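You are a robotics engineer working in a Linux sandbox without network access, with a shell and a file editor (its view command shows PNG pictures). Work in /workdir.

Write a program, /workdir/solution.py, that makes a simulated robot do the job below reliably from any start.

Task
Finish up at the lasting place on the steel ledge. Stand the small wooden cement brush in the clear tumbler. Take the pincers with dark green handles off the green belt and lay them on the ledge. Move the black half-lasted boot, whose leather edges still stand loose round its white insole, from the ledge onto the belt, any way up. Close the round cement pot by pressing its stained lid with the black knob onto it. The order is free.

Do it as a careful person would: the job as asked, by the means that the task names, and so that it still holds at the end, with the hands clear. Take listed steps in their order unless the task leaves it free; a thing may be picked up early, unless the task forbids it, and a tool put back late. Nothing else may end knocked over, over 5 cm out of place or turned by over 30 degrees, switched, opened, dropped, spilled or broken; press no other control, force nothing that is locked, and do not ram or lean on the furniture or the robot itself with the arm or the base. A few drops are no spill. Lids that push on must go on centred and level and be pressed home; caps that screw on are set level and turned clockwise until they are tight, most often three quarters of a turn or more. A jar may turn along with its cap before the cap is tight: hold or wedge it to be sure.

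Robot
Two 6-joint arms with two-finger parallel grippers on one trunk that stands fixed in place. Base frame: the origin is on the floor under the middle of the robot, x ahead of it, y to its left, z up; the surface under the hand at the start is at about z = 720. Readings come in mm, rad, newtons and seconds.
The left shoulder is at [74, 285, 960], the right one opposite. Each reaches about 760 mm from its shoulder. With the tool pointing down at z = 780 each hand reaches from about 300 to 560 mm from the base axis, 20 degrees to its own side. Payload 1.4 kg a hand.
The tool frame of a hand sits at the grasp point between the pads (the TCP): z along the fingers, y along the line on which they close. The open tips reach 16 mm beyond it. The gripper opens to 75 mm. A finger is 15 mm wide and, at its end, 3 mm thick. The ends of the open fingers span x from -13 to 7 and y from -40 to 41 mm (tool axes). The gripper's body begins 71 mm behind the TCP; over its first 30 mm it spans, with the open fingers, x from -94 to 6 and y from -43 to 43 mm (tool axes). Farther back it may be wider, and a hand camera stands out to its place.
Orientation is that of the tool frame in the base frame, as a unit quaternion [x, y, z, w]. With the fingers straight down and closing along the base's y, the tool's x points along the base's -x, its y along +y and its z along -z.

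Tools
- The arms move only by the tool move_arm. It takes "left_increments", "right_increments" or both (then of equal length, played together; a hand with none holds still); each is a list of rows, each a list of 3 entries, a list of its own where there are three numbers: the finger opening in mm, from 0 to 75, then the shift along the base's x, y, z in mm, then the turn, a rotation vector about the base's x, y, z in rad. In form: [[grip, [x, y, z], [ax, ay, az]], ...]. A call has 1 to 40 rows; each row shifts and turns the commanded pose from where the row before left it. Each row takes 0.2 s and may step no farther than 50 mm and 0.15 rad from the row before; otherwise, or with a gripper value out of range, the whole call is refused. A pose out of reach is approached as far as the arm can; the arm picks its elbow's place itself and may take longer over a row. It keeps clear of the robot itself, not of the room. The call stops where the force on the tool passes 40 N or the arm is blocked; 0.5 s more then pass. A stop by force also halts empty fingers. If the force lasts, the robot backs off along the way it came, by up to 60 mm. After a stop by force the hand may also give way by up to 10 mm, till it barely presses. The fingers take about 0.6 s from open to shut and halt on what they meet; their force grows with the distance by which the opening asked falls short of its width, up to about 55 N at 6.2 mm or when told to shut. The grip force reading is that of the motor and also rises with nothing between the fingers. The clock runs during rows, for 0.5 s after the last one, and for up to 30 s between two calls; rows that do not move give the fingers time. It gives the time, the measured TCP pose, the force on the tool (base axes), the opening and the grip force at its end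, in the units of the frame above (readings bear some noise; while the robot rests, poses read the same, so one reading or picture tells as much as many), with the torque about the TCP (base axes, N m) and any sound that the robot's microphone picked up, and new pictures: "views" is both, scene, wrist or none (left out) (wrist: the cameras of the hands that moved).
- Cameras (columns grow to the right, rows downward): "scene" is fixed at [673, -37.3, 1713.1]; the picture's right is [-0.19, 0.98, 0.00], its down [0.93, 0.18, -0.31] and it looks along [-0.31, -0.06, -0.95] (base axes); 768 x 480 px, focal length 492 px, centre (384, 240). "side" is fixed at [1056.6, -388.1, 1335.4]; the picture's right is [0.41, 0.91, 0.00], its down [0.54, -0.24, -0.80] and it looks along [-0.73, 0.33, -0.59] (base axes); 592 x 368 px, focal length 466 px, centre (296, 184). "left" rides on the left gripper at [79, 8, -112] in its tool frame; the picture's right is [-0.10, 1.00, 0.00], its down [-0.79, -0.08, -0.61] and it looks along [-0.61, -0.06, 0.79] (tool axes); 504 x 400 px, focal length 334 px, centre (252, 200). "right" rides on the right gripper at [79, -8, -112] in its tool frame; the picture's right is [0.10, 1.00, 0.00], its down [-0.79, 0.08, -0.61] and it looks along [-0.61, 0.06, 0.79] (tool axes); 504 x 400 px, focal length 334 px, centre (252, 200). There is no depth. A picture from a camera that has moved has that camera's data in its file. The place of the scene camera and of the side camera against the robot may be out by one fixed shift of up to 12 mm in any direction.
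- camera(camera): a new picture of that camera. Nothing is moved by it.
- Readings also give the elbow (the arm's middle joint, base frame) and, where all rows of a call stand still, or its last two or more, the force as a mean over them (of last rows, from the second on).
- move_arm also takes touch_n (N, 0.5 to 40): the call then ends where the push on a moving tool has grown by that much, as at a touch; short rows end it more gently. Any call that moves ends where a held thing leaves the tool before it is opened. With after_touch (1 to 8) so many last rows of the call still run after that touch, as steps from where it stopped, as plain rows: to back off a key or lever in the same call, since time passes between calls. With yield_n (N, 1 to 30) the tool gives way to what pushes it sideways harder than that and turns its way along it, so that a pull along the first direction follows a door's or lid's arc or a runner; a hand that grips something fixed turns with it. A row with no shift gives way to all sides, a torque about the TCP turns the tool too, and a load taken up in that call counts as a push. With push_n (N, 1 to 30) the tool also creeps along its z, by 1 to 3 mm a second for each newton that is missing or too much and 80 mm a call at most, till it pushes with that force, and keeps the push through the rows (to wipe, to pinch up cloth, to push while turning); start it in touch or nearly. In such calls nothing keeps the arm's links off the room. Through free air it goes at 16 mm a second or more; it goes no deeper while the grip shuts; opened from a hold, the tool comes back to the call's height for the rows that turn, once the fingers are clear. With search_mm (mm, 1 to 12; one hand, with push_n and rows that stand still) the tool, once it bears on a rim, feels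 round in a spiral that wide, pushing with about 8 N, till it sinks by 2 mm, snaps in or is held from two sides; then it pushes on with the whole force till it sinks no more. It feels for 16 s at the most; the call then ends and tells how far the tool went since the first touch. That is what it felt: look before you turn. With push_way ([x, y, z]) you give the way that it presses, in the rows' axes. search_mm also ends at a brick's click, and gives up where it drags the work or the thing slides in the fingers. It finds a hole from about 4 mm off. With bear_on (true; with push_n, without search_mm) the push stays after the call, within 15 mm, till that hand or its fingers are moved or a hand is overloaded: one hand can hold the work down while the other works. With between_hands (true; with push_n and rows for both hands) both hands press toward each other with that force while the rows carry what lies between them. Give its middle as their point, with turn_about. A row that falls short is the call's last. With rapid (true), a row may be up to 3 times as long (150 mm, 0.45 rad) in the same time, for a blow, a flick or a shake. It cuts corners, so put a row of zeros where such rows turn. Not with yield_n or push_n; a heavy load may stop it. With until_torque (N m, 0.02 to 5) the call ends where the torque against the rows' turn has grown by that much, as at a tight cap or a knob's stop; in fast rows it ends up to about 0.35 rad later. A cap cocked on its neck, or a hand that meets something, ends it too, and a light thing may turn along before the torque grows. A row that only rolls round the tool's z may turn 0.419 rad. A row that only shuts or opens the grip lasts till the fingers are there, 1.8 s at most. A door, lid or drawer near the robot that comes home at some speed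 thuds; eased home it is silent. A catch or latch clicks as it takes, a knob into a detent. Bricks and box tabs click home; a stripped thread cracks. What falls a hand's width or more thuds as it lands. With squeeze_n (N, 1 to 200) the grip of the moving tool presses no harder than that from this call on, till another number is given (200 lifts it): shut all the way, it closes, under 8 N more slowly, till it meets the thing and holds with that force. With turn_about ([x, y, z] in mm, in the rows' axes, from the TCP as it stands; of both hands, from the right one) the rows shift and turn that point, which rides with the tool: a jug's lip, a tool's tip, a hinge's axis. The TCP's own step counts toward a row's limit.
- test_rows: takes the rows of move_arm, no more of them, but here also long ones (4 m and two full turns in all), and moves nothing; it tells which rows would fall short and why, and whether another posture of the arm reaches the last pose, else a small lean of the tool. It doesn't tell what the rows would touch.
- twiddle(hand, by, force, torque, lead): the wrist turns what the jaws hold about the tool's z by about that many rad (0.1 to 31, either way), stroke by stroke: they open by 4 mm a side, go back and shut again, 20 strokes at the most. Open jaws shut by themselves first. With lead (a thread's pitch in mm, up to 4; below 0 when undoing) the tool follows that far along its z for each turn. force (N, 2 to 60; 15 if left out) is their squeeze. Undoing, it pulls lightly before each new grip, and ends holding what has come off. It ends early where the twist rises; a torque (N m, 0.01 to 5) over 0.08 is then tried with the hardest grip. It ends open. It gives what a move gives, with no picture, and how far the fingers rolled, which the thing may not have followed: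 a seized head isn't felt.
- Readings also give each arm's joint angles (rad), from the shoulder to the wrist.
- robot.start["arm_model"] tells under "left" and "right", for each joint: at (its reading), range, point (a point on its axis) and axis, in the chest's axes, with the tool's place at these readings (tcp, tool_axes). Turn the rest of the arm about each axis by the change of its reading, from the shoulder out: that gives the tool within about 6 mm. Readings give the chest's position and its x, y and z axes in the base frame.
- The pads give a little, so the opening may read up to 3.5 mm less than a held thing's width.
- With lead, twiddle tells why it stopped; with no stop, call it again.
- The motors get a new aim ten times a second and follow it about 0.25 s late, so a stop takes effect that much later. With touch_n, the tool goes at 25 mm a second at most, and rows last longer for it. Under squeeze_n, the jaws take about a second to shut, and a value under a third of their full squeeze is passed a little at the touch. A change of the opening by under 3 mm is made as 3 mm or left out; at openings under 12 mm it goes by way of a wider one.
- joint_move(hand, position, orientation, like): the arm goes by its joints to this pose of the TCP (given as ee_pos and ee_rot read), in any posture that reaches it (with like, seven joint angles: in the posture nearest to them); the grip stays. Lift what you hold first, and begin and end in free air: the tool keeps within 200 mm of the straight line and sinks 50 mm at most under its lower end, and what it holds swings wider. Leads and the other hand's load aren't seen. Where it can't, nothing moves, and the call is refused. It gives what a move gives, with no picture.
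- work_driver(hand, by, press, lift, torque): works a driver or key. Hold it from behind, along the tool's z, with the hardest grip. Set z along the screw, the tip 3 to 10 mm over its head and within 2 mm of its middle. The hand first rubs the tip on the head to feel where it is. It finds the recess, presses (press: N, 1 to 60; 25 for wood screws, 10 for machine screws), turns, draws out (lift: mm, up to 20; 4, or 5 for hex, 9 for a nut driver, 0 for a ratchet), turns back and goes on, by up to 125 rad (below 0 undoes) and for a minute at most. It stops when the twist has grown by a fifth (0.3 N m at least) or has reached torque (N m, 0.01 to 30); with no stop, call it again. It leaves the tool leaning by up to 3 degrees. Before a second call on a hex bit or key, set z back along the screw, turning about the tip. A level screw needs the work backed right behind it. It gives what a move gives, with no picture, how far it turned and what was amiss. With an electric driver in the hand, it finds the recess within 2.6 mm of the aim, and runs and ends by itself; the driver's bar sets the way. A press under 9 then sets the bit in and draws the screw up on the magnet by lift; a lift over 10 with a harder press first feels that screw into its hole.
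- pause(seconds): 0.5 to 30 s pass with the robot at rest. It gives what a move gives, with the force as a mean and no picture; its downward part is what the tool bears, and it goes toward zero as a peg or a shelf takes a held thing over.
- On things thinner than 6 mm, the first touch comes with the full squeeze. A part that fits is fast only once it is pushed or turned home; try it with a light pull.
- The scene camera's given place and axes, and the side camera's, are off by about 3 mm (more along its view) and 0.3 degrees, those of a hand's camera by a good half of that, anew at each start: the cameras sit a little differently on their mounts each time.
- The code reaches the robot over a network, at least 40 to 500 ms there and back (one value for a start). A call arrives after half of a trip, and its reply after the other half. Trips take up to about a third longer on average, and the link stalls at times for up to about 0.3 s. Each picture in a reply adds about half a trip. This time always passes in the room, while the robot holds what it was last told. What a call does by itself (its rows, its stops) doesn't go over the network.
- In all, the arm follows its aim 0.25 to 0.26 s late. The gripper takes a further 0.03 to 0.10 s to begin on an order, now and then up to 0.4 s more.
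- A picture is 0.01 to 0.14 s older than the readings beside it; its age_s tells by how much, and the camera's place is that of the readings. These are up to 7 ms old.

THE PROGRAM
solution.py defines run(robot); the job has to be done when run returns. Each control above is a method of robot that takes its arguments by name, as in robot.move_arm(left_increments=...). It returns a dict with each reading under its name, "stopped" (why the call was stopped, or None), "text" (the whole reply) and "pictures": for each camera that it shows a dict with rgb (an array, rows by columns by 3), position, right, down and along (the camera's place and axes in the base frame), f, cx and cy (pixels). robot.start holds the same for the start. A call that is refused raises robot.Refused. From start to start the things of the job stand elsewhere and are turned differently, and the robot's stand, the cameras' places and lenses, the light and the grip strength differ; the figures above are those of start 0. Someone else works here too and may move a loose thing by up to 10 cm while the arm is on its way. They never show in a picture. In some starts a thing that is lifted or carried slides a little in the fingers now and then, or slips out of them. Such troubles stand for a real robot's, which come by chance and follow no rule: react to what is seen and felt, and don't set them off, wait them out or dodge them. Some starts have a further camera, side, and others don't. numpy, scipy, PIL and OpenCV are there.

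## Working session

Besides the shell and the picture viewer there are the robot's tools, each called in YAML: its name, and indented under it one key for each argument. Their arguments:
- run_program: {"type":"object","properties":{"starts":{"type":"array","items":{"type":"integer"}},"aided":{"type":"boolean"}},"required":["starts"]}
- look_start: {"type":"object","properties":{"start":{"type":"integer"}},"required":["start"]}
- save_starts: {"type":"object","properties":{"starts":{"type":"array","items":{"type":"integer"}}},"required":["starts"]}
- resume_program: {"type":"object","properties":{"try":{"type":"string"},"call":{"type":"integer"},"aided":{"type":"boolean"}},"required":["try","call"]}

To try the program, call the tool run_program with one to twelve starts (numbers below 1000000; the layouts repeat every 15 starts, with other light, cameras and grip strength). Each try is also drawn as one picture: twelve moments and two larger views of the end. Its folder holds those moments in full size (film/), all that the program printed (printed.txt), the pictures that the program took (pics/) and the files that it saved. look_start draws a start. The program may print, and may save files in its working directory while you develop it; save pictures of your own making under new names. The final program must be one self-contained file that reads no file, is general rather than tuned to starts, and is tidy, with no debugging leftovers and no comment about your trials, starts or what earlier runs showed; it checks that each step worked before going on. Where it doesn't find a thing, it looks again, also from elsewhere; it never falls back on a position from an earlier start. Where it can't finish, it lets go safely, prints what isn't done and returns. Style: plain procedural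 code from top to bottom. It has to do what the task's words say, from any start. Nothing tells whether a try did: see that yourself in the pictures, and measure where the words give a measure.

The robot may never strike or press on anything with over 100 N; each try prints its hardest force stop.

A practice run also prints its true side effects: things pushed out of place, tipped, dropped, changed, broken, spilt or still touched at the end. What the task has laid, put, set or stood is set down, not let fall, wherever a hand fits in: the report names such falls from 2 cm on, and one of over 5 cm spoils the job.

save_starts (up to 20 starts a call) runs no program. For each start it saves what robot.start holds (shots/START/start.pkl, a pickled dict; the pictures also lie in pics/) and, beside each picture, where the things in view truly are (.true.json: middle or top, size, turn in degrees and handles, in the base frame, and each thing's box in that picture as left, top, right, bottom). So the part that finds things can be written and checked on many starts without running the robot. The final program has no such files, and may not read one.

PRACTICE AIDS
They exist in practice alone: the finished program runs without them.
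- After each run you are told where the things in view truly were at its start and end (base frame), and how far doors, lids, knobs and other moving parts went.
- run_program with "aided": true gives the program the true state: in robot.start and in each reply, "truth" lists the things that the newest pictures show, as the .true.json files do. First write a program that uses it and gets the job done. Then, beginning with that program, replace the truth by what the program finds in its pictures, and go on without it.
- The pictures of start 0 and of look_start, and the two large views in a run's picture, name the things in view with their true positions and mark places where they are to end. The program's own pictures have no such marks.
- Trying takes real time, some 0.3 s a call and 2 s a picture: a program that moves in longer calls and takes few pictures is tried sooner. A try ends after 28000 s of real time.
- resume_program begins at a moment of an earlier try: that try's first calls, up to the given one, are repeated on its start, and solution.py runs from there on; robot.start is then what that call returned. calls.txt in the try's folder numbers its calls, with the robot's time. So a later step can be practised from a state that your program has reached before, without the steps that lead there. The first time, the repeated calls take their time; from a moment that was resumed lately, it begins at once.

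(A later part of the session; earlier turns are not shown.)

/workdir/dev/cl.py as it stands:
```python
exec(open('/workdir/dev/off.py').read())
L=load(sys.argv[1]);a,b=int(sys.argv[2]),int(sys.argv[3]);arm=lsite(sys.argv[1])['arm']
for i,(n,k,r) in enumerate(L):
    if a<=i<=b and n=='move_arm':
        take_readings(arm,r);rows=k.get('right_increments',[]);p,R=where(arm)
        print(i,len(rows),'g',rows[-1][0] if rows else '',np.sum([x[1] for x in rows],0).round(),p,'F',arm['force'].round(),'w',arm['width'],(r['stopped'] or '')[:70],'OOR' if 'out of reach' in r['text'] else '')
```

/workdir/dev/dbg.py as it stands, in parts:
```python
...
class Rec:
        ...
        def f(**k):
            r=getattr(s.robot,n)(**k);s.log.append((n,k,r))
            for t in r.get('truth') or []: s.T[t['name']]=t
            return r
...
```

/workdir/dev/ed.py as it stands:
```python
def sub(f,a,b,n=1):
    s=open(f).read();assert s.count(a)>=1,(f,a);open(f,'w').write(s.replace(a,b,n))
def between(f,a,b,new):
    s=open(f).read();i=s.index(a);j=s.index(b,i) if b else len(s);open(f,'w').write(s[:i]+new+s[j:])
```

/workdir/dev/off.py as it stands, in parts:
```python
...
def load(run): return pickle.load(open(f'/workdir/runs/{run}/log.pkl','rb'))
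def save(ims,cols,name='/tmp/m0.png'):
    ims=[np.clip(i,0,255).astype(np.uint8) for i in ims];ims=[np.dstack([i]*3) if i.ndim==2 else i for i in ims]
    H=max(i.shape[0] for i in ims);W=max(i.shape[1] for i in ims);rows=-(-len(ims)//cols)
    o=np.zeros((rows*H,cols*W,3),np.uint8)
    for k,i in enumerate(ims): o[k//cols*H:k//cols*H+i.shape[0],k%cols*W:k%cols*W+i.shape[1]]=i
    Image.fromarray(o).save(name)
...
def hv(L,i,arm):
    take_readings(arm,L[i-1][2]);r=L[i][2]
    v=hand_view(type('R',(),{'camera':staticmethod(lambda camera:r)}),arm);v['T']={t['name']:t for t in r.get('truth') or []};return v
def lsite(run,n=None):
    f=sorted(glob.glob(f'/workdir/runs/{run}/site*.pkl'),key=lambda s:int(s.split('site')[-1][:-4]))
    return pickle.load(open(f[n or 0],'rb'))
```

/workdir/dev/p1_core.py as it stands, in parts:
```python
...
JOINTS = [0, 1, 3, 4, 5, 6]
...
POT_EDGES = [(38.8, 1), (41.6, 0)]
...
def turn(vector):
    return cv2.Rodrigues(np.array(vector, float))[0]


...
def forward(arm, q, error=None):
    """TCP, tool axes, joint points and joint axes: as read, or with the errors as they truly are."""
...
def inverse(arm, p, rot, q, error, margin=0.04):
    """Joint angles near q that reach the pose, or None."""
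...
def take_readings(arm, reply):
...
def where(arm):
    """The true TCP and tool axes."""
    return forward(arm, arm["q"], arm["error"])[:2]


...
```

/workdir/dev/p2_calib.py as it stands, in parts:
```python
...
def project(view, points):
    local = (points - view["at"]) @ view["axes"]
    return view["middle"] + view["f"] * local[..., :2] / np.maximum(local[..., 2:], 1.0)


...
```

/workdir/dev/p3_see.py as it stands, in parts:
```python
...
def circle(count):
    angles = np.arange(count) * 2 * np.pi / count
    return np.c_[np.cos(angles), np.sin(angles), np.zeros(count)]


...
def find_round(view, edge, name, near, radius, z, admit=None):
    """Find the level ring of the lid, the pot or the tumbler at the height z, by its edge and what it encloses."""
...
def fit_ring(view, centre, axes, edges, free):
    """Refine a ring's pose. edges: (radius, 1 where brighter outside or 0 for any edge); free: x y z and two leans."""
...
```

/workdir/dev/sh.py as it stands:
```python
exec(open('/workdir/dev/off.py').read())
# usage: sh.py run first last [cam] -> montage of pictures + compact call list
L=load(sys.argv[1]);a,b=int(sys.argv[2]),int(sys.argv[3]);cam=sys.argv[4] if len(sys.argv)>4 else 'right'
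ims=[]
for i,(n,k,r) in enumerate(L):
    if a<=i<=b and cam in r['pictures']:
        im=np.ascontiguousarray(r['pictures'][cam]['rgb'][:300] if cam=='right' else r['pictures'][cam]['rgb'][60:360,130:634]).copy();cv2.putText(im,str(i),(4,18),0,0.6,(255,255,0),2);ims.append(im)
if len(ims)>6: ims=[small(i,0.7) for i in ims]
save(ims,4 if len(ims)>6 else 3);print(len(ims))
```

run_program:
  starts: [0,1,2,3]
  aided: true

```text
start 0: the program ran to its end; ended at 462 s after 267 calls; force stops 0; side effects: none; picture: runs/014_start0/film.png
truly, at the start (base frame, mm): cement brush middle [457.0, -310.0, 720.0], turned 0.0 degrees; tea glass top [245.0, 147.0, 732.0], turned -98.0 degrees; lasting pincers middle [604.0, -134.0, 724.0], turned -177.0 degrees; steel ledge top [307.0, 350.0, 720.0], turned 0.0 degrees; half-lasted boot middle [330.0, -181.0, 755.0], turned -89.0 degrees; cement pot middle [279.0, -411.0, 751.0], turned -172.0 degrees; outer ball margin of the first open boot middle [247.0, -203.0, 799.0], turned to 72.0 degrees (shut 0.0, open 125.0); outer heel margin of the first open boot middle [246.0, -130.0, 790.0], turned to 72.0 degrees (shut 0.0, open 125.0); tumbler middle [245.0, 147.0, 766.0], turned -98.0 degrees; inner heel margin of the first open boot middle [241.0, -135.0, 730.0], turned to 72.0 degrees (shut 0.0, open 125.0); lasted boot middle [516.0, 116.0, 749.0], turned 84.0 degrees; cement pot lid middle [510.0, -400.0, 733.0], turned 0.0 degrees; green pincer handle middle [609.0, -109.0, 724.0], turned to 12.9 degrees (shut 0.0, open 32.0)
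truly, at the end (base frame, mm): cement brush middle [251.0, 180.0, 817.0], turned 74.0 degrees; tea glass top [245.0, 148.0, 732.0], turned -98.0 degrees; lasting pincers middle [313.0, -253.0, 728.0], turned 121.0 degrees; steel ledge top [307.0, 350.0, 720.0], turned 0.0 degrees; half-lasted boot middle [578.0, -175.0, 751.0], turned -84.0 degrees; cement pot middle [280.0, -413.0, 751.0], turned -173.0 degrees; green pincer handle middle [327.0, -258.0, 728.0], turned to 0.0 degrees (shut 0.0, open 32.0); cement pot lid middle [280.0, -413.0, 792.0], turned -15.0 degrees; outer ball margin of the first open boot middle [497.0, -204.0, 795.0], turned to 71.8 degrees (shut 0.0, open 125.0); outer heel margin of the first open boot middle [490.0, -131.0, 786.0], turned to 71.8 degrees (shut 0.0, open 125.0); inner ball margin of the first open boot middle [492.0, -210.0, 727.0], turned to 72.2 degrees (shut 0.0, open 125.0); inner heel margin of the first open boot middle [485.0, -137.0, 726.0], turned to 70.1 degrees (shut 0.0, open 125.0); flask cap middle [152.0, 722.0, 636.0], turned 0.0 degrees; lasted boot middle [526.0, 446.0, 779.0], turned -19.0 degrees; lasted boot middle [543.0, 638.0, 779.0], turned 2.0 degrees; lasted boot middle [516.0, 116.0, 749.0], turned 84.0 degrees
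truly, parts that move: outer ball margin of the first open boot turns from 0 (shut) to 125 (open) degrees: 72 at the start, 71.8 to 72 on the way, 71.8 at the end; outer heel margin of the first open boot turns from 0 (shut) to 125 (open) degrees: 72 at the start, 71.8 to 72 on the way, 71.8 at the end; inner heel margin of the first open boot turns from 0 (shut) to 125 (open) degrees: 72 at the start, 69.6 to 72.1 on the way, 70.1 at the end; green pincer handle turns from 0 (shut) to 32 (open) degrees: 12.9 at the start, -0 to 12.9 on the way, 0 at the end; start button slides from 0 (shut) to 4 (open) mm: -0 at the start, -0 to -0 on the way, -0 at the end; belt direction switch turns from -40 (shut) to 40 (open) degrees: -40 at the start, -40 to -40 on the way, -40 at the end; stop button slides from 0 (shut) to 4 (open) mm: -0 at the start, -0 to -0 on the way, -0 at the end; line lamp switch turns from -12 (shut) to 12 (open) degrees: 12 at the start, 12 to 12 on the way, 12 at the end
Trouble in standing the brush in the tumbler: the arm stopped: stopped in row 3 (right hand): the held thing left the tool; the commanded pose is now the measured one
Trouble in moving the boot onto the belt: the arm stopped: stopped in row 5 (right hand): the held thing left the tool; the commanded pose is now the measured one
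All done.

start 1: the program ran to its end; ended at 686 s after 494 calls; force stops 0; side effects: none; picture: runs/014_start1/film.png
truly, at the start (base frame, mm): cement brush middle [457.0, -310.0, 720.0], turned 0.0 degrees; lasting pincers middle [583.0, -114.0, 724.0], turned -22.0 degrees; steel ledge top [307.0, 350.0, 720.0], turned 0.0 degrees; half-lasted boot middle [330.0, -181.0, 755.0], turned -89.0 degrees; cement pot middle [360.0, -407.0, 751.0], turned 108.0 degrees; outer ball margin of the first open boot middle [247.0, -203.0, 799.0], turned to 72.0 degrees (shut 0.0, open 125.0); tumbler middle [232.0, 25.0, 766.0], turned 0.0 degrees; outer heel margin of the first open boot middle [246.0, -130.0, 790.0], turned to 72.0 degrees (shut 0.0, open 125.0); inner ball margin of the first open boot middle [241.0, -209.0, 731.0], turned to 72.0 degrees (shut 0.0, open 125.0); inner heel margin of the first open boot middle [241.0, -135.0, 730.0], turned to 72.0 degrees (shut 0.0, open 125.0); cement pot lid middle [510.0, -400.0, 733.0], turned 0.0 degrees; lasted boot middle [516.0, 116.0, 749.0], turned 84.0 degrees; green pincer handle middle [567.0, -135.0, 724.0], turned to 12.9 degrees (shut 0.0, open 32.0)
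truly, at the end (base frame, mm): cement brush middle [239.0, 61.0, 815.0], turned 177.0 degrees; tea glass top [233.0, 29.0, 732.0], turned 1.0 degrees; lasting pincers middle [636.0, -92.0, 724.0], turned -29.0 degrees; steel ledge top [307.0, 350.0, 720.0], turned 0.0 degrees; half-lasted boot middle [562.0, -264.0, 751.0], turned -86.0 degrees; cement pot middle [363.0, -413.0, 751.0], turned 108.0 degrees; cement pot lid middle [363.0, -413.0, 792.0], turned -8.0 degrees; flask cap middle [152.0, 722.0, 636.0], turned 0.0 degrees; lasted boot middle [526.0, 446.0, 779.0], turned -19.0 degrees; lasted boot middle [543.0, 638.0, 779.0], turned 2.0 degrees; outer ball margin of the first open boot middle [481.0, -291.0, 795.0], turned to 68.6 degrees (shut 0.0, open 125.0)
truly, parts that move: outer ball margin of the first open boot turns from 0 (shut) to 125 (open) degrees: 72 at the start, -0 to 72 on the way, 68.6 at the end; outer heel margin of the first open boot turns from 0 (shut) to 125 (open) degrees: 72 at the start, 71.8 to 72 on the way, 71.8 at the end; inner ball margin of the first open boot turns from 0 (shut) to 125 (open) degrees: 72 at the start, 72 to 72.2 on the way, 72.2 at the end; inner heel margin of the first open boot turns from 0 (shut) to 125 (open) degrees: 72 at the start, 72 to 72.2 on the way, 72.2 at the end; green pincer handle turns from 0 (shut) to 32 (open) degrees: 12.9 at the start, 12.9 to 12.9 on the way, 12.9 at the end; start button slides from 0 (shut) to 4 (open) mm: -0 at the start, -0 to -0 on the way, -0 at the end; belt direction switch turns from -40 (shut) to 40 (open) degrees: -40 at the start, -40 to -40 on the way, -40 at the end
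Trouble in closing the cement pot: the pot is not where it was seen
Trouble in moving the boot onto the belt: the pincers is not where it was seen
Trouble in laying the pincers on the ledge: the pincers is not where it was seen
Trouble in laying the pincers on the ledge: the pincers is not where it was seen
Trouble in laying the pincers on the ledge: a pose is out of reach
Trouble in laying the pincers on the ledge: the pincers is not where it was seen
Not done: laying the pincers on the ledge

start 2: the program crashed; ended at 294 s after 190 calls; force stops 0; side effects: pincers is still touched; pincers jaw is still touched; picture: runs/014_start2/film.png
truly, at the start (base frame, mm): cement brush middle [457.0, -310.0, 720.0], turned 0.0 degrees; tea glass top [351.0, 8.0, 732.0], turned -12.0 degrees; lasting pincers middle [691.0, -161.0, 724.0], turned -145.0 degrees; steel ledge top [307.0, 350.0, 720.0], turned 0.0 degrees; half-lasted boot middle [330.0, -181.0, 755.0], turned -89.0 degrees; green belt top [690.0, 150.0, 716.0], turned 0.0 degrees; cement pot middle [292.0, -403.0, 751.0], turned -164.0 degrees; outer ball margin of the first open boot middle [247.0, -203.0, 799.0], turned to 72.0 degrees (shut 0.0, open 125.0); outer heel margin of the first open boot middle [246.0, -130.0, 790.0], turned to 72.0 degrees (shut 0.0, open 125.0); inner ball margin of the first open boot middle [241.0, -209.0, 731.0], turned to 72.0 degrees (shut 0.0, open 125.0); tumbler middle [351.0, 8.0, 766.0], turned -12.0 degrees; inner heel margin of the first open boot middle [241.0, -135.0, 730.0], turned to 72.0 degrees (shut 0.0, open 125.0); cement pot lid middle [510.0, -400.0, 733.0], turned 0.0 degrees; lasted boot middle [516.0, 116.0, 749.0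], turned 84.0 degrees
truly, at the end (base frame, mm): cement brush middle [369.0, 41.0, 816.0], turned 154.0 degrees; tea glass top [354.0, 12.0, 732.0], turned -13.0 degrees; lasting pincers middle [689.0, -158.0, 724.0], turned -143.0 degrees; steel ledge top [307.0, 350.0, 720.0], turned 0.0 degrees; half-lasted boot middle [330.0, -181.0, 755.0], turned -89.0 degrees; green belt top [690.0, 150.0, 716.0], turned 0.0 degrees; cement pot middle [293.0, -404.0, 751.0], turned -164.0 degrees; green pincer handle middle [692.0, -144.0, 724.0], turned to -0.0 degrees (shut 0.0, open 32.0); lasted boot middle [516.0, 116.0, 749.0], turned 84.0 degrees; lasted boot middle [640.0, 192.0, 749.0], turned 102.0 degrees; tumbler middle [354.0, 12.0, 766.0], turned -13.0 degrees; lasted boot middle [526.0, 446.0, 779.0], turned -19.0 degrees; lasted boot middle [543.0, 638.0, 779.0], turned 2.0 degrees
truly, parts that move: outer ball margin of the first open boot turns from 0 (shut) to 125 (open) degrees: 72 at the start, 72 to 72 on the way, 72 at the end; outer heel margin of the first open boot turns from 0 (shut) to 125 (open) degrees: 72 at the start, 72 to 72 on the way, 72 at the end; inner ball margin of the first open boot turns from 0 (shut) to 125 (open) degrees: 72 at the start, 72 to 72 on the way, 72 at the end; inner heel margin of the first open boot turns from 0 (shut) to 125 (open) degrees: 72 at the start, 72 to 72 on the way, 72 at the end; start button slides from 0 (shut) to 4 (open) mm: -0 at the start, -0 to -0 on the way, -0 at the end; green pincer handle turns from 0 (shut) to 32 (open) degrees: 12.9 at the start, -0 to 12.9 on the way, -0 at the end; belt direction switch turns from -40 (shut) to 40 (open) degrees: -40 at the start, -40 to -40 on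 the way, -40 at the end; stop button slides from 0 (shut) to 4 (open) mm: -0 at the start, -0 to -0 on the way, -0 at the end
Trouble in closing the cement pot: the pot is not where it was seen
Trouble in closing the cement pot: the pot is not where it was seen
Trouble in closing the cement pot: the pot is not where it was seen
Trouble in moving the boot onto the belt: a pose is out of reach
Traceback (most recent call last):
  File "solution.py", line 1327, in run
    do(robot, site)
    ~~^^^^^^^^^^^^^
  File "solution.py", line 1286, in slide_boot
    return clear_pincers_away(robot, site, plan[2])
  File "solution.py", line 1253, in clear_pincers_away
    move_pincers(robot, site, [(np.linalg.norm(at[:2] - [480, -400]) + 20 * abs(wrap(yaw - pincers["yaw"])), at, yaw)
    ~~~~~~~~~~~~^^^^^^^^^^^^^^^^^^^^^^^^^^^^^^^^^^^^^^^^^^^^^^^^^^^^^^^^^^^^^^^^^^^^^^^^^^^^^^^^^^^^^^^^^^^^^^^^^^^^^
  File "solution.py", line 1233, in move_pincers
    if not carry(robot, site, "pincers", ways, (28, 56), places):
           ~~~~~^^^^^^^^^^^^^^^^^^^^^^^^^^^^^^^^^^^^^^^^^^^^^^^^
  File "solution.py", line 1021, in carry
    raise_load(robot, site, rise)
    ~~~~~~~~~~^^^^^^^^^^^^^^^^^^^
  File "solution.py", line 955, in raise_load
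    go(robot, arm, p + rise * UP, rot, step=7, keep_lead=False)
    ~~^^^^^^^^^^^^^^^^^^^^^^^^^^^^^^^^^^^^^^^^^^^^^^^^^^^^^^^^^
  File "solution.py", line 221, in go
    raise Trouble("a pose is out of reach")
<run_path>.Trouble: a pose is out of reach

During handling of the above exception, another exception occurred:

Traceback (most recent call last):
  File "solution.py", line 1361, in run
    try: _run(robot)
         ~~~~^^^^^^^
  File "solution.py", line 1330, in run
    let_go_safely(robot, site)
    ~~~~~~~~~~~~~^^^^^^^^^^^^^
  File "solution.py", line 1040, in let_go_safely
    set_down(robot, site, at, yaw)
    ~~~~~~~~^^^^^^^^^^^^^^^^^^^^^^
  File "solution.py", line 989, in set_down
    go(robot, arm, *held_pose(site, at, yaw, 10), step=6)
    ~~^^^^^^^^^^^^^^^^^^^^^^^^^^^^^^^^^^^^^^^^^^^^^^^^^^^
  File "solution.py", line 221, in go
    raise Trouble("a pose is out of reach")
<run_path>.Trouble: a pose is out of reach

start 3: the program ran to its end; ended at 661 s after 419 calls; force stops 0; side effects: none; picture: runs/014_start3/film.png
truly, at the start (base frame, mm): cement brush middle [457.0, -310.0, 720.0], turned 0.0 degrees; tea glass top [233.0, 29.0, 732.0], turned 1.0 degrees; lasting pincers middle [600.0, -210.0, 724.0], turned 110.0 degrees; steel ledge top [307.0, 350.0, 720.0], turned 0.0 degrees; half-lasted boot middle [330.0, -181.0, 755.0], turned -89.0 degrees; cement pot middle [330.0, -379.0, 751.0], turned -102.0 degrees; outer ball margin of the first open boot middle [247.0, -203.0, 799.0], turned to 72.0 degrees (shut 0.0, open 125.0); tumbler middle [233.0, 29.0, 766.0], turned 1.0 degrees; outer heel margin of the first open boot middle [246.0, -130.0, 790.0], turned to 72.0 degrees (shut 0.0, open 125.0);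 inner ball margin of the first open boot middle [241.0, -209.0, 731.0], turned to 72.0 degrees (shut 0.0, open 125.0); inner heel margin of the first open boot middle [241.0, -135.0, 730.0], turned to 72.0 degrees (shut 0.0, open 125.0); cement pot lid middle [510.0, -400.0, 733.0], turned 0.0 degrees; lasted boot middle [516.0, 116.0, 749.0], turned 84.0 degrees; green pincer handle middle [626.0, -208.0, 724.0], turned to 12.9 degrees (shut 0.0, open 32.0)
truly, at the end (base frame, mm): cement brush middle [247.0, 65.0, 816.0], turned 159.0 degrees; tea glass top [236.0, 35.0, 732.0], turned 1.0 degrees; lasting pincers middle [600.0, -210.0, 724.0], turned 110.0 degrees; steel ledge top [307.0, 350.0, 720.0], turned 0.0 degrees; half-lasted boot middle [330.0, -181.0, 755.0], turned -89.0 degrees; cement pot middle [322.0, -374.0, 751.0], turned -107.0 degrees; cement pot lid middle [322.0, -374.0, 792.0], turned -2.0 degrees; outer ball margin of the first open boot middle [247.0, -203.0, 799.0], turned to 72.0 degrees (shut 0.0, open 125.0); lasted boot middle [526.0, 446.0, 779.0], turned -19.0 degrees; lasted boot middle [543.0, 638.0, 779.0], turned 2.0 degrees; inner ball margin of the first open boot middle [241.0, -209.0, 731.0], turned to 72.0 degrees (shut 0.0, open 125.0); start button middle [551.0, -717.0, 788.0], slid to -0.0 (shut 0.0, open 4.0)
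truly, parts that move: outer ball margin of the first open boot turns from 0 (shut) to 125 (open) degrees: 72 at the start, 72 to 72 on the way, 72 at the end; outer heel margin of the first open boot turns from 0 (shut) to 125 (open) degrees: 72 at the start, 72 to 72 on the way, 72 at the end; inner ball margin of the first open boot turns from 0 (shut) to 125 (open) degrees: 72 at the start, 72 to 72 on the way, 72 at the end; inner heel margin of the first open boot turns from 0 (shut) to 125 (open) degrees: 72 at the start, 72 to 72 on the way, 72 at the end; green pincer handle turns from 0 (shut) to 32 (open) degrees: 12.9 at the start, 12.9 to 12.9 on the way, 12.9 at the end; start button slides from 0 (shut) to 4 (open) mm: -0 at the start, -0 to -0 on the way, -0 at the end; belt direction switch turns from -40 (shut) to 40 (open) degrees: -40 at the start, -40 to -40 on the way, -40 at the end; stop button slides from 0 (shut) to 4 (open) mm: -0 at the start, -0 to -0 on the way, -0 at the end
Trouble in closing the cement pot: the lid does not go home
Trouble in moving the boot onto the belt: the pincers is not where it was seen
Trouble in moving the boot onto the belt: the pincers is not where it was seen
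Trouble in moving the boot onto the belt: the pincers is not where it was seen
Trouble in moving the boot onto the belt: the pincers is not where it was seen
Trouble in laying the pincers on the ledge: the pincers are out of reach
Trouble in laying the pincers on the ledge: the pincers are out of reach
Trouble in laying the pincers on the ledge: the pincers are out of reach
Trouble in laying the pincers on the ledge: the pincers are out of reach
Not done: moving the boot onto the belt; laying the pincers on the ledge
```

```bash
cd /workdir/dev
for s in 0 1 2 3; do echo "== $s"; grep -v survey ../runs/014_start$s/notes.txt | cut -c1-110; done
```

```text
== 0
57 rim [-0.2 -0.6  0. ] 0.32 p[ 277.  -413.9  878.4] F-1 w22.3 true[  0.  -1. 860.] tilt1
65 over p[ 276.9 -413.8  825.7] F-1 w22.3 true[  0.  -1. 808.] tilt1
76 contact p[ 277.6 -414.2  808.3] F9 w22.3 true[  0.   0. 792.] tilt0
85 pressed p[ 275.8 -413.2  804.6] F31 w22.3 true[  0.   0. 792.] tilt0
95 pull 0.91 p[ 276.9 -413.8  820.8] F-5 w22.3 true[  0.   0. 803.] tilt0
151 scene [-1.5  1.5  0. ] 0.68 p[256.7 160.9 982.6] F2 w7.3 true[  1.  14. 922.] tilt13
162 lag 6.2 p[261.2 181.9 876.7] F-0 w7.3 true[  6.  32. 817.] tilt14
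168 stood 1.00 15 p[248.  117.8 934.2] F-0 w30.4 true[  6.  32. 817.] tilt14
231 dragged p[ 500.5 -274.1  765. ] F-1 w34.1 true[ 548. -174.  764.] tilt91
== 1
58 rim [-0.6 -1.   0. ] 0.31 p[ 353.3 -405.8  872.4] F-1 w22.6 true[  0.   1. 861.] tilt1
67 over p[ 353.1 -405.3  820.4] F-2 w22.6 true[  0.   1. 809.] tilt1
78 contact p[ 353.4 -406.3  810.8] F9 w22.6 true[  1.   0. 800.] tilt1
89 pressed p[ 355.9 -405.5  802.9] F28 w22.3 true[  4.   1. 796.] tilt6
100 pull 0.19 p[ 356.6 -405.   819. ] F0 w22.3 true[  6.   0. 810.] tilt6
106 rim [-4.1 -0.   0. ] 0.34 p[ 352.7 -406.8  871. ] F-2 w22.3 true[  1.  -2. 862.] tilt7
143 rim [-0.7 -1.   0. ] 0.30 p[ 350.1 -403.4  874.6] F-1 w22.3 true[  0.   2. 861.] tilt1
152 over p[ 349.3 -402.5  820. ] F-1 w22.3 true[  0.   1. 806.] tilt1
162 contact p[ 352.4 -403.5  811. ] F7 w22.3 true[  3.   0. 798.] tilt4
173 pressed p[ 350.3 -402.3  804.7] F28 w22.3 true[  3.   0. 796.] tilt6
183 pull 0.20 p[ 351.9 -401.5  820.9] F-2 w22.3 true[  2.   0. 807.] tilt7
188 rim [-1.2  0.6  0. ] 0.30 p[ 350.9 -402.3  873.2] F-2 w22.3 true[  1.   0. 861.] tilt7
197 over p[ 348.4 -403.8  819.1] F-1 w22.3 true[  1.  -2. 807.] tilt1
208 contact p[ 351.5 -404.8  807.1] F9 w22.3 true[  4.  -1. 796.] tilt7
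219 pressed p[ 350.4 -403.7  802.7] F29 w22.3 true[  5.  -1. 796.] tilt7
229 pull 0.13 p[ 352.5 -403.3  819.8] F-3 w22.3 true[  4.  -2. 808.] tilt7
234 rim [-2.9  0.1  0. ] 0.30 p[ 347.1 -402.5  871.9] F-2 w22.3 true[ -2.   1. 861.] tilt8
243 over p[ 347.2 -403.5  817.8] F-1 w22.3 true[  1.  -1. 807.] tilt1
253 contact p[ 347.1 -402.7  802.5] F7 w22.3 true[  1.   0. 792.] tilt1
264 pressed p[ 351.3 -403.1  797.4] F26 w22.3 true[  0.   0. 792.] tilt0
274 pull 0.63 p[ 350.5 -402.7  812.5] F-4 w22.3 true[  0.   1. 802.] tilt0
280 rim [ 0.7 -2.2  0. ] 0.17 p[ 349.4 -403.8  871.6] F-4 w22.3 true[  0.   0. 862.] tilt1
289 over p[ 348.3 -403.8  817.3] F-4 w22.3 true[ -1.   0. 807.] tilt1
302 contact p[ 351.6 -404.6  800.9] F5 w22.3 true[  0.   0. 792.] tilt0
313 pressed p[ 349.9 -404.4  796.3] F30 w22.3 true[  0.   0. 792.] tilt0
324 pull 0.93 p[ 351.9 -405.   813.2] F-3 w22.3 true[  1.   0. 804.] tilt1
381 scene [1.5 0.  0. ] 0.67 p[236.1  32.6 978.3] F2 w7.2 true[  1.  14. 927.] tilt11
396 lag 7.6 p[241.8  56.4 868.1] F-1 w7.2 true[  7.  32. 816.] tilt14
402 stood 1.00 22 p[232.1 -15.8 920.8] F-0 w30.2 true[  6.  32. 815.] tilt14
433 dragged p[ 506.6 -372.4  760.1] F-6 w35.4 true[ 555. -257.  760.] tilt93
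== 2
60 rim [-0.7 -0.5  0. ] 0.24 p[ 279.2 -395.7  874.3] F-1 w22.9 true[ -2.   0. 859.] tilt0
64 over p[ 280.2 -395.4  822.9] F1 w22.9 true[  0.   1. 808.] tilt1
73 contact p[ 279.7 -395.9  807.3] F7 w22.9 true[  0.  -1. 792.] tilt1
82 pressed p[ 279.9 -396.   803.7] F31 w22.6 true[  0.   0. 792.] tilt0
92 pull 0.91 p[ 280.4 -396.   818.1] F-5 w22.6 true[  0.   0. 803.] tilt0
122 scene [0. 0. 0.] 0.78 p[346.4  24.9 981.1] F1 w8.1 true[  2.  12. 924.] tilt11
135 lag 6.2 p[360.1  45.5 874.2] F1 w8.1 true[ 15.  29. 817.] tilt10
141 stood 1.00 22 p[326.3 -11.5 932.2] F0 w29.9 true[ 15.  29. 816.] tilt9
== 3
58 rim [-0.5  0.9  0. ] 0.24 p[ 334.8 -378.6  865.3] F-1 w22.3 true[  4.   1. 850.] tilt0
67 over p[ 335.1 -377.9  814.2] F5 w22.3 true[  4.   0. 799.] tilt1
71 contact p[ 336.6 -378.6  812.7] F7 w22.3 true[  5.   0. 797.] tilt6
82 pressed p[ 333.1 -378.5  808. ] F30 w22.3 true[  5.  -1. 796.] tilt8
92 pull 0.14 p[ 335.4 -378.3  824.3] F-2 w22.3 true[  3.   1. 810.] tilt8
98 rim [-3.3 -1.5  0. ] 0.20 p[ 333.4 -378.3  865.7] F-2 w22.3 true[  1.   1. 851.] tilt9
107 over p[ 334.6 -378.6  813.1] F5 w22.3 true[  5.   0. 800.] tilt1
113 contact p[ 337.3 -379.9  810. ] F9 w22.3 true[  6.  -1. 796.] tilt8
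123 pressed p[ 335.5 -379.3  807.2] F32 w22.3 true[  7.  -2. 796.] tilt8
133 pull -0.02 p[ 338.7 -380.6  821.3] F-2 w22.3 true[  7.  -2. 808.] tilt9
138 rim [-1.7 -1.1  0. ] 0.29 p[ 334.5 -378.6  864.3] F-2 w22.3 true[  3.   0. 851.] tilt9
147 over p[ 333.9 -378.5  812.1] F9 w22.3 true[  5.   1. 800.] tilt1
150 contact p[ 335.1 -379.   811.4] F8 w22.3 true[  6.   0. 799.] tilt2
160 pressed p[ 336.9 -378.   805. ] F30 w22.3 true[  8.   1. 796.] tilt8
170 pull 0.00 p[ 339.2 -376.9  820.6] F-3 w22.3 true[  7.   0. 809.] tilt9
176 rim [-2.  -2.8  0. ] 0.27 p[ 334.3 -378.6  864.5] F-2 w22.3 true[  2.  -1. 853.] tilt10
180 over p[ 333.8 -378.1  809.7] F2 w22.1 true[  4.   0. 799.] tilt1
184 contact p[ 337.1 -379.   809.2] F8 w22.1 true[  7.  -1. 799.] tilt2
195 pressed p[ 344.5 -380.6  806.3] F19 w22.3 true[ 14.  -2. 797.] tilt10
209 pull 0.03 p[ 347.3 -381.1  819.2] F-2 w22.3 true[ 17.  -3. 809.] tilt11
260 rim [-0.3  0.   0. ] 0.25 p[ 319.5 -373.6  871.7] F-1 w21.9 true[ -3.   1. 858.] tilt1
269 over p[ 322.4 -374.6  821.4] F-2 w21.9 true[  0.   0. 808.] tilt1
281 contact p[ 322.5 -375.   805. ] F7 w21.9 true[  0.   0. 792.] tilt0
291 pressed p[ 320.9 -374.8  802.5] F31 w21.9 true[  0.   0. 792.] tilt0
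301 pull 0.86 p[ 320.8 -373.7  816.7] F-4 w21.9 true[  0.   0. 804.] tilt0
332 scene [0. 0. 0.] 0.67 p[239.7  35.9 981.1] F2 w7.8 true[  0.  11. 925.] tilt11
346 lag 8.1 p[251.   62.1 873. ] F-0 w7.8 true[  9.  31. 817.] tilt10
352 stood 1.00 22 p[230.9   0.5 936.3] F1 w29.8 true[ 11.  30. 816.] tilt10
```

```bash
cd /workdir/dev && cat > jl.py <<'E'
exec(open('/workdir/dev/off.py').read())
L=load(sys.argv[1]);a,b=int(sys.argv[2]),int(sys.argv[3]);arm=lsite(sys.argv[1])['arm']
take_readings(arm,L[0][2]);P,R=arm['read'];qo=arm['q'];co=qo
np.set_printoptions(precision=2,formatter={'float':lambda x:f'{x:5.2f}' if abs(x)<50 else f'{x:.1f}'})
for i,(n,k,r) in enumerate(L):
    if n=='move_arm' and 'right_increments' in k:
        for g,d,t in k['right_increments']: P=P+d;R=turn(t)@R
        take_readings(arm,r)
        if r['stopped'] or 'out of reach' in r['text']: P,R=arm['read']
        c=inverse(arm,P,R,arm['q'],None,-0.1)
        if a<=i<=b and c is not None: print(i,'dq',np.degrees(arm['q']-qo),'lead',np.degrees(c-arm['q']),where(arm)[0],round(arm['force'][2]))
        qo=arm['q']
E
python jl.py 014_start1 139 162
```

```text
140 dq [-6.94 -36.53 45.63 -7.75 -0.48 -0.25] lead [-0.32 -0.75  0.68 -0.86 -0.35 -0.10] [349.4 -402.8 870.6] -1
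141 dq [-0.19 -1.26  0.57 -0.57 -0.12  0.18] lead [-0.45 -0.48  0.39 -0.50 -0.59 -0.37] [350.0 -403.6 874.6] 0
146 dq [ 0.10  3.64  7.07 -12.28  0.28 -0.24] lead [-0.01  0.33  0.16 -0.21  0.14  0.28] [350.8 -404.3 827.0] -1
147 dq [ 0.38  0.83 -0.05  0.21  0.36  0.84] lead [ 0.04  0.60  0.07 -0.48  0.39 -0.02] [349.0 -401.9 823.0] -1
148 dq [-0.01  0.38  0.05 -0.15  0.39 -0.27] lead [ 0.10  0.49 -0.06 -0.61  0.26 -0.06] [348.0 -403.0 820.9] 0
149 dq [ 0.09  0.20 -0.49  0.08 -0.15 -0.01] lead [ 0.07  0.17  0.31 -0.81  0.28 -0.09] [350.6 -402.9 821.6] -1
150 dq [ 0.03  0.00  0.03 -0.03  0.00  0.03] lead [ 0.00 -0.15  0.65 -1.00  0.30 -0.15] [350.6 -402.7 821.5] 0
151 dq [-0.03 -0.12  0.45 -0.80  0.03  0.08] lead [-0.04 -0.34  0.54 -0.38  0.28 -0.29] [351.2 -403.1 820.3] -1
152 dq [ 0.02 -0.15  0.32  0.05  0.04 -0.09] lead [-0.10 -0.40  0.11  0.18  0.23 -0.34] [349.3 -402.5 820.0] -1
155 dq [-0.07  0.07 -0.05 -0.02 -0.01 -0.07] lead [-0.09 -0.03  0.10 -0.09  0.18 -0.32] [349.4 -403.0 819.8] 0
156 dq [ 0.10  0.00  0.08 -0.08  0.01  0.10] lead [-0.18  0.47  0.11 -0.52  0.13 -0.40] [349.4 -402.4 819.5] 1
157 dq [-0.13  0.29  0.14 -0.66 -0.05 -0.01] lead [-0.13  0.73 -0.01 -0.35  0.12 -0.46] [350.3 -403.3 817.4] 0
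158 dq [-0.02  0.80 -0.20 -0.27  0.05 -0.25] lead [-0.07  0.46  0.25 -0.37  0.06 -0.26] [350.6 -403.9 813.9] 0
159 dq [ 0.15 -0.10  0.09  0.01  0.01  0.04] lead [-0.15  0.74  0.72 -1.15 -0.01 -0.11] [350.5 -403.0 814.1] 2
160 dq [-0.20  0.03  0.27 -0.62 -0.18  0.04] lead [-0.04  0.97  0.90 -1.26  0.11  0.01] [351.0 -403.7 812.8] 4
161 dq [ 0.14  0.02 -0.01 -0.03  0.12  0.13] lead [-0.06  1.35  1.18 -1.61  0.10 -0.01] [351.3 -403.3 812.7] 6
162 dq [ 0.13  0.04  0.38 -0.92  0.14 -0.11] lead [-0.22  1.70  1.08 -1.06 -0.06  0.08] [352.4 -403.5 811.0] 7
```

```bash
cd /workdir/dev && cat > t3.py <<'E'
exec(open('/workdir/dev/off.py').read())
L=load('014_start1');arm=lsite('014_start1')['arm']
np.set_printoptions(precision=4)
for i in list(range(141,160)):
    n,k,r=L[i]
    if 'time' in r:
        q=np.array(r['right_joint angles'])[JOINTS]
        print(i,n[:5],r['right_ee_pos'],r['right_ee_rot'],q,(forward(arm,q)[0]-r['right_ee_pos']).round(1))
    if 'right' in r['pictures']: print('   cam',r['pictures']['right']['position'],r['pictures']['right']['along'])
E
python t3.py
```

```text
141 move_ [351.0, -401.9, 877.3] [0.151, 0.988, 0.0, 0.037] [-0.34   0.307  1.876  0.887  1.555 -0.037] [-0.3  0.1 -0.2]
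142 pause [351.1, -401.7, 877.3] [0.15, 0.988, 0.001, 0.037] [-0.34   0.307  1.876  0.887  1.555 -0.038] [-0.4 -0.1 -0.2]
   cam [ 264.8 -384.9  984.6] [ 0.6569 -0.13   -0.7427]
   cam [ 264.8 -384.9  984.6] [ 0.6569 -0.13   -0.7427]
146 move_ [352.2, -402.8, 829.0] [0.148, 0.988, -0.005, 0.05] [-0.337  0.37   1.998  0.672  1.56  -0.038] [0.6 0.4 0.2]
147 move_ [350.4, -400.4, 825.1] [0.152, 0.987, -0.006, 0.041] [-0.332  0.384  1.998  0.675  1.567 -0.026] [ 0.2 -0.3  0.1]
148 move_ [349.4, -401.5, 823.0] [0.15, 0.988, -0.009, 0.038] [-0.332  0.391  1.998  0.674  1.573 -0.031] [ 0.1 -0.1  0.2]
149 move_ [352.0, -401.4, 823.6] [0.149, 0.988, -0.008, 0.04] [-0.328  0.394  1.991  0.674  1.573 -0.03 ] [0.1 0.2 0. ]
150 move_ [352.0, -401.2, 823.5] [0.149, 0.988, -0.008, 0.04] [-0.328  0.394  1.991  0.674  1.573 -0.03 ] [0.1 0.  0.1]
151 move_ [352.6, -401.6, 822.3] [0.15, 0.988, -0.009, 0.044] [-0.33   0.393  1.998  0.661  1.573 -0.03 ] [-0.1 -0.4  0. ]
152 move_ [350.7, -401.0, 822.0] [0.149, 0.988, -0.009, 0.042] [-0.328  0.391  2.004  0.663  1.573 -0.03 ] [-0.4  0.4 -0.2]
   cam [ 263.9 -381.9  928.7] [ 0.6615 -0.1442 -0.736 ]
155 move_ [350.8, -401.5, 821.8] [0.149, 0.988, -0.009, 0.042] [-0.33   0.391  2.004  0.661  1.574 -0.03 ] [-0.3  0.  -0. ]
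156 move_ [350.8, -400.9, 821.5] [0.149, 0.988, -0.009, 0.042] [-0.328  0.393  2.004  0.66   1.573 -0.03 ] [-0.1  0.2 -0.3]
157 move_ [351.7, -401.8, 819.3] [0.15, 0.988, -0.009, 0.044] [-0.33   0.398  2.004  0.649  1.573 -0.03 ] [ 0.7 -0.1  0.2]
158 move_ [352.0, -402.4, 815.8] [0.148, 0.988, -0.009, 0.041] [-0.332  0.41   2.004  0.644  1.573 -0.035] [-0.3 -0.2  0.1]
159 move_ [351.9, -401.5, 816.0] [0.147, 0.988, -0.009, 0.041] [-0.328  0.41   2.005  0.642  1.573 -0.033] [ 0.3  0.2 -0.4]
```

```bash
cd /workdir/dev && cat > x_s.py <<'E'
import numpy as np
def run(robot):
    def mv(d,n=3,**k): return robot.move_arm(right_increments=[[0,[x/n for x in d],[0,0,0]]]*n,**k)
    def tr():
        T={t['name']:t for c in('scene','right') for t in robot.camera(camera=c)['truth']}
        l,p=T['cement pot lid'],T['cement pot'];return np.array(l['centre'])-[*p['centre'][:2],0],l['tilt'],p['centre']
    for off in ([0,0],[0,3],[-3,-3],[3,0],[0,-3.5],[-3.5,0]):
        mv([0,0,20])
        for _ in range(4):
            c,t,p=tr();mv([off[0]-c[0],off[1]-c[1],803-c[2]])
        a=tr();t0=robot.pause(seconds=0.5)['time']
        r=mv([0,0,0],3,push_n=9,search_mm=6,push_way=[0,0,-1])
        print(a,'->',tr(),round(r['time']-t0),r['right_contact_force'],r['stopped'],[l for l in r['text'].split('\n') if 'search' in l or 'felt' in l or 'sank' in l][:1])
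    print(r['text'][:400])
E
cp x_s.py ../solution.py
```

```text
(no output)
```

resume_program:
  try: "014_start3"
  call: 58
  aided: true

```text
start 3: the program ran to its end; ended at 269 s after 114 calls; force stops 0; side effects: cement pot was pushed out of place; cement pot/cap is still touched; picture: runs/015_start3/film.png
truly, at the start (base frame, mm): cement brush middle [457.0, -310.0, 720.0], turned 0.0 degrees; tea glass top [233.0, 29.0, 732.0], turned 1.0 degrees; lasting pincers middle [600.0, -210.0, 724.0], turned 110.0 degrees; steel ledge top [307.0, 350.0, 720.0], turned 0.0 degrees; half-lasted boot middle [330.0, -181.0, 755.0], turned -89.0 degrees; cement pot middle [330.0, -379.0, 751.0], turned -102.0 degrees; outer ball margin of the first open boot middle [247.0, -203.0, 799.0], turned to 72.0 degrees (shut 0.0, open 125.0); tumbler middle [233.0, 29.0, 766.0], turned 1.0 degrees; outer heel margin of the first open boot middle [246.0, -130.0, 790.0], turned to 72.0 degrees (shut 0.0, open 125.0); inner ball margin of the first open boot middle [241.0, -209.0, 731.0], turned to 72.0 degrees (shut 0.0, open 125.0); inner heel margin of the first open boot middle [241.0, -135.0, 730.0], turned to 72.0 degrees (shut 0.0, open 125.0); cement pot lid middle [510.0, -400.0, 733.0], turned 0.0 degrees; lasted boot middle [516.0, 116.0, 749.0], turned 84.0 degrees; green pincer handle middle [626.0, -208.0, 724.0], turned to 12.9 degrees (shut 0.0, open 32.0)
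truly, at the end (base frame, mm): cement brush middle [456.0, -310.0, 720.0], turned -1.0 degrees; tea glass top [233.0, 29.0, 732.0], turned 1.0 degrees; lasting pincers middle [600.0, -210.0, 724.0], turned 110.0 degrees; steel ledge top [307.0, 350.0, 720.0], turned 0.0 degrees; half-lasted boot middle [330.0, -181.0, 755.0], turned -89.0 degrees; cement pot middle [241.0, -407.0, 751.0], turned -102.0 degrees; cement pot lid middle [240.0, -407.0, 792.0], turned -5.0 degrees; outer ball margin of the first open boot middle [247.0, -203.0, 799.0], turned to 72.0 degrees (shut 0.0, open 125.0); inner ball margin of the first open boot middle [241.0, -209.0, 731.0], turned to 72.0 degrees (shut 0.0, open 125.0); outer heel margin of the first open boot middle [246.0, -130.0, 790.0], turned to 72.0 degrees (shut 0.0, open 125.0); inner heel margin of the first open boot middle [241.0, -135.0, 730.0], turned to 72.0 degrees (shut 0.0, open 125.0); lasted boot middle [526.0, 446.0, 779.0], turned -19.0 degrees; lasted boot middle [543.0, 638.0, 779.0], turned 2.0 degrees; tumbler middle [233.0, 29.0, 766.0], turned 1.0 degrees; start button middle [551.0, -717.0, 788.0], slid to -0.0 (shut 0.0, open 4.0); green pincer handle middle [626.0, -208.0, 724.0], turned to 12.9 degrees (shut 0.0, open 32.0)
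truly, parts that move: outer ball margin of the first open boot turns from 0 (shut) to 125 (open) degrees: 72 at the start, 72 to 72 on the way, 72 at the end; outer heel margin of the first open boot turns from 0 (shut) to 125 (open) degrees: 72 at the start, 72 to 72 on the way, 72 at the end; inner ball margin of the first open boot turns from 0 (shut) to 125 (open) degrees: 72 at the start, 72 to 72 on the way, 72 at the end; inner heel margin of the first open boot turns from 0 (shut) to 125 (open) degrees: 72 at the start, 72 to 72 on the way, 72 at the end; green pincer handle turns from 0 (shut) to 32 (open) degrees: 12.9 at the start, 12.9 to 12.9 on the way, 12.9 at the end; start button slides from 0 (shut) to 4 (open) mm: -0 at the start, -0 to -0 on the way, -0 at the end; belt direction switch turns from -40 (shut) to 40 (open) degrees: -40 at the start, -40 to -40 on the way, -40 at the end; stop button slides from 0 (shut) to 4 (open) mm: -0 at the start, -0 to -0 on the way, -0 at the end
(array([ -1.,   1., 802.]), 1, [330.0, -379.0, 751.0]) -> (array([  1.,   0., 792.]), 0, [331.0, -379.0, 751.0]) 3 [-0.4, 0.4, -0.7] stopped in row 3 (right hand): it sank and bears again, or is held from two sides; the commanded pose is now the measured one ['stopped in row 3 (right hand): it sank and bears again, or is held from two sides; the commanded pose is now the measured one']
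(array([  1.,   0., 803.]), 1, [324.0, -367.0, 762.0]) -> (array([  0.,   0., 792.]), 0, [328.0, -367.0, 751.0]) 18 [3.0, 0.9, 8.7] None []
(array([  2.,   0., 802.]), 4, [283.0, -380.0, 762.0]) -> (array([  1.,   0., 792.]), 0, [300.0, -384.0, 751.0]) 11 [-0.3, -1.4, 7.7] None []
(array([ -1.,   0., 805.]), 1, [316.0, -389.0, 764.0]) -> (array([  0.,   0., 792.]), 0, [321.0, -391.0, 751.0]) 19 [2.3, 0.2, 7.4] None []
(array([  3.,   0., 805.]), 4, [287.0, -401.0, 764.0]) -> (array([  0.,   0., 792.]), 0, [290.0, -406.0, 751.0]) 18 [1.7, 1.3, 8.5] None []
(array([  4.,  -1., 803.]), 6, [225.0, -395.0, 762.0]) -> (array([ -1.,   0., 792.]), 1, [241.0, -407.0, 752.0]) 18 [3.5, 0.3, 8.9] None []
time: 268.5
left_ee_pos: [172.7, 559.9, 980.3]
left_ee_rot: [-0.523, 0.852, 0.0, -0.001]
left_contact_force: [-0.8, -0.3, 0.2]
left_mean force: [0.08, -0.39, -0.23]
left_ft_torque: [0.04, -0.03, -0.02]
left_width: 75.0
left_grip_force: 0.1
left_joint angles: [-1.152, 0.211, 0.0, 1.592, 1.34, 1.573, -0.052]
left_elbow: [90.9, 369.0, 1218.0]
right_ee_pos: [237.3, -397.6, 804.2]
right_ee_rot: [0.172,
```

```bash
cd /workdir/dev
cat > t1.py <<'E'
exec(open('/workdir/dev/off.py').read())
ims=[]
for run in ('014_start2','014_start3','014_start1'):
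    L=load(run);site=lsite(run);arm=site['arm'];pot=site['things']['pot']
    n0=int(sorted(glob.glob(f'/workdir/runs/{run}/site*.pkl'),key=lambda s:int(s.split('site')[-1][:-4]))[0].split('site')[-1][:-4])
    i=next(i for i in range(n0,200) if 'right' in L[i][2]['pictures'])
    v=hv(L,i,arm);f=find_round(v,site['edge'],'pot',pot['at'],43,782.)
    c,_,s=fit_ring(v,f['at'],np.eye(3),POT_EDGES,[1,1,1,0,0])
    print(run,i,v['T']['cement pot']['centre'],pot['at'],f['at'],round(f['score'],2),c,round(s,2))
    for dz in (-10,-5,0,5,10):
        d=f['at']-v['at'];c2,_,s2=fit_ring(v,f['at']+d*dz/d[2],np.eye(3),POT_EDGES,[1,1,0,0,0]);print('   ',c2,round(s2,2),end='')
    print()
    im=cv2.resize(v['rgb'][:190,150:350]*1.6,None,fx=2.5,fy=2.5,interpolation=cv2.INTER_CUBIC)
    for r in(38.8,41.6):
        for q in (project(v,c+r*circle(40))-[150,0]+.5)*2.5-.5: cv2.circle(im,tuple(int(round(t)) for t in q),1,(255,0,0),-1)
    ims.append(im)
save(ims,3)
E
python t1.py
```

```text
014_start2 35 [292.0, -403.0, 751.0] [ 283.4 -393.   782. ] [ 286.4 -396.   782. ] 0.79 [ 283.7 -395.6  782.7] 1.38
    [ 289.4 -395.6  772. ] 1.03    [ 287.8 -396.9  777. ] 1.06    [ 284.  -395.7  782. ] 1.37    [ 283.  -395.1  787. ] 1.02    [ 278.8 -395.8  792. ] 0.88
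014_start3 35 [330.0, -379.0, 751.0] [ 346.3 -376.5  782. ] [ 338.8 -379.5  782. ] 0.76 [ 340.4 -379.7  772.4] 0.98
    [ 340.6 -379.9  772. ] 0.98    [ 337.1 -380.   777. ] 1.05    [ 335.5 -379.7  782. ] 1.24    [ 335.5 -379.2  787. ] 0.86    [ 329.9 -378.   792. ] 0.74
014_start1 35 [360.0, -407.0, 751.0] [ 357.3 -408.   782. ] [ 355.8 -406.5  782. ] 0.72 [ 358.1 -405.8  780.4] 1.42
    [ 360.3 -404.8  772. ] 0.95    [ 359.7 -406.   777. ] 1.22    [ 357.6 -405.8  782. ] 1.36    [ 354.6 -406.8  787. ] 0.91    [ 351.5 -404.3  792. ] 0.79
```

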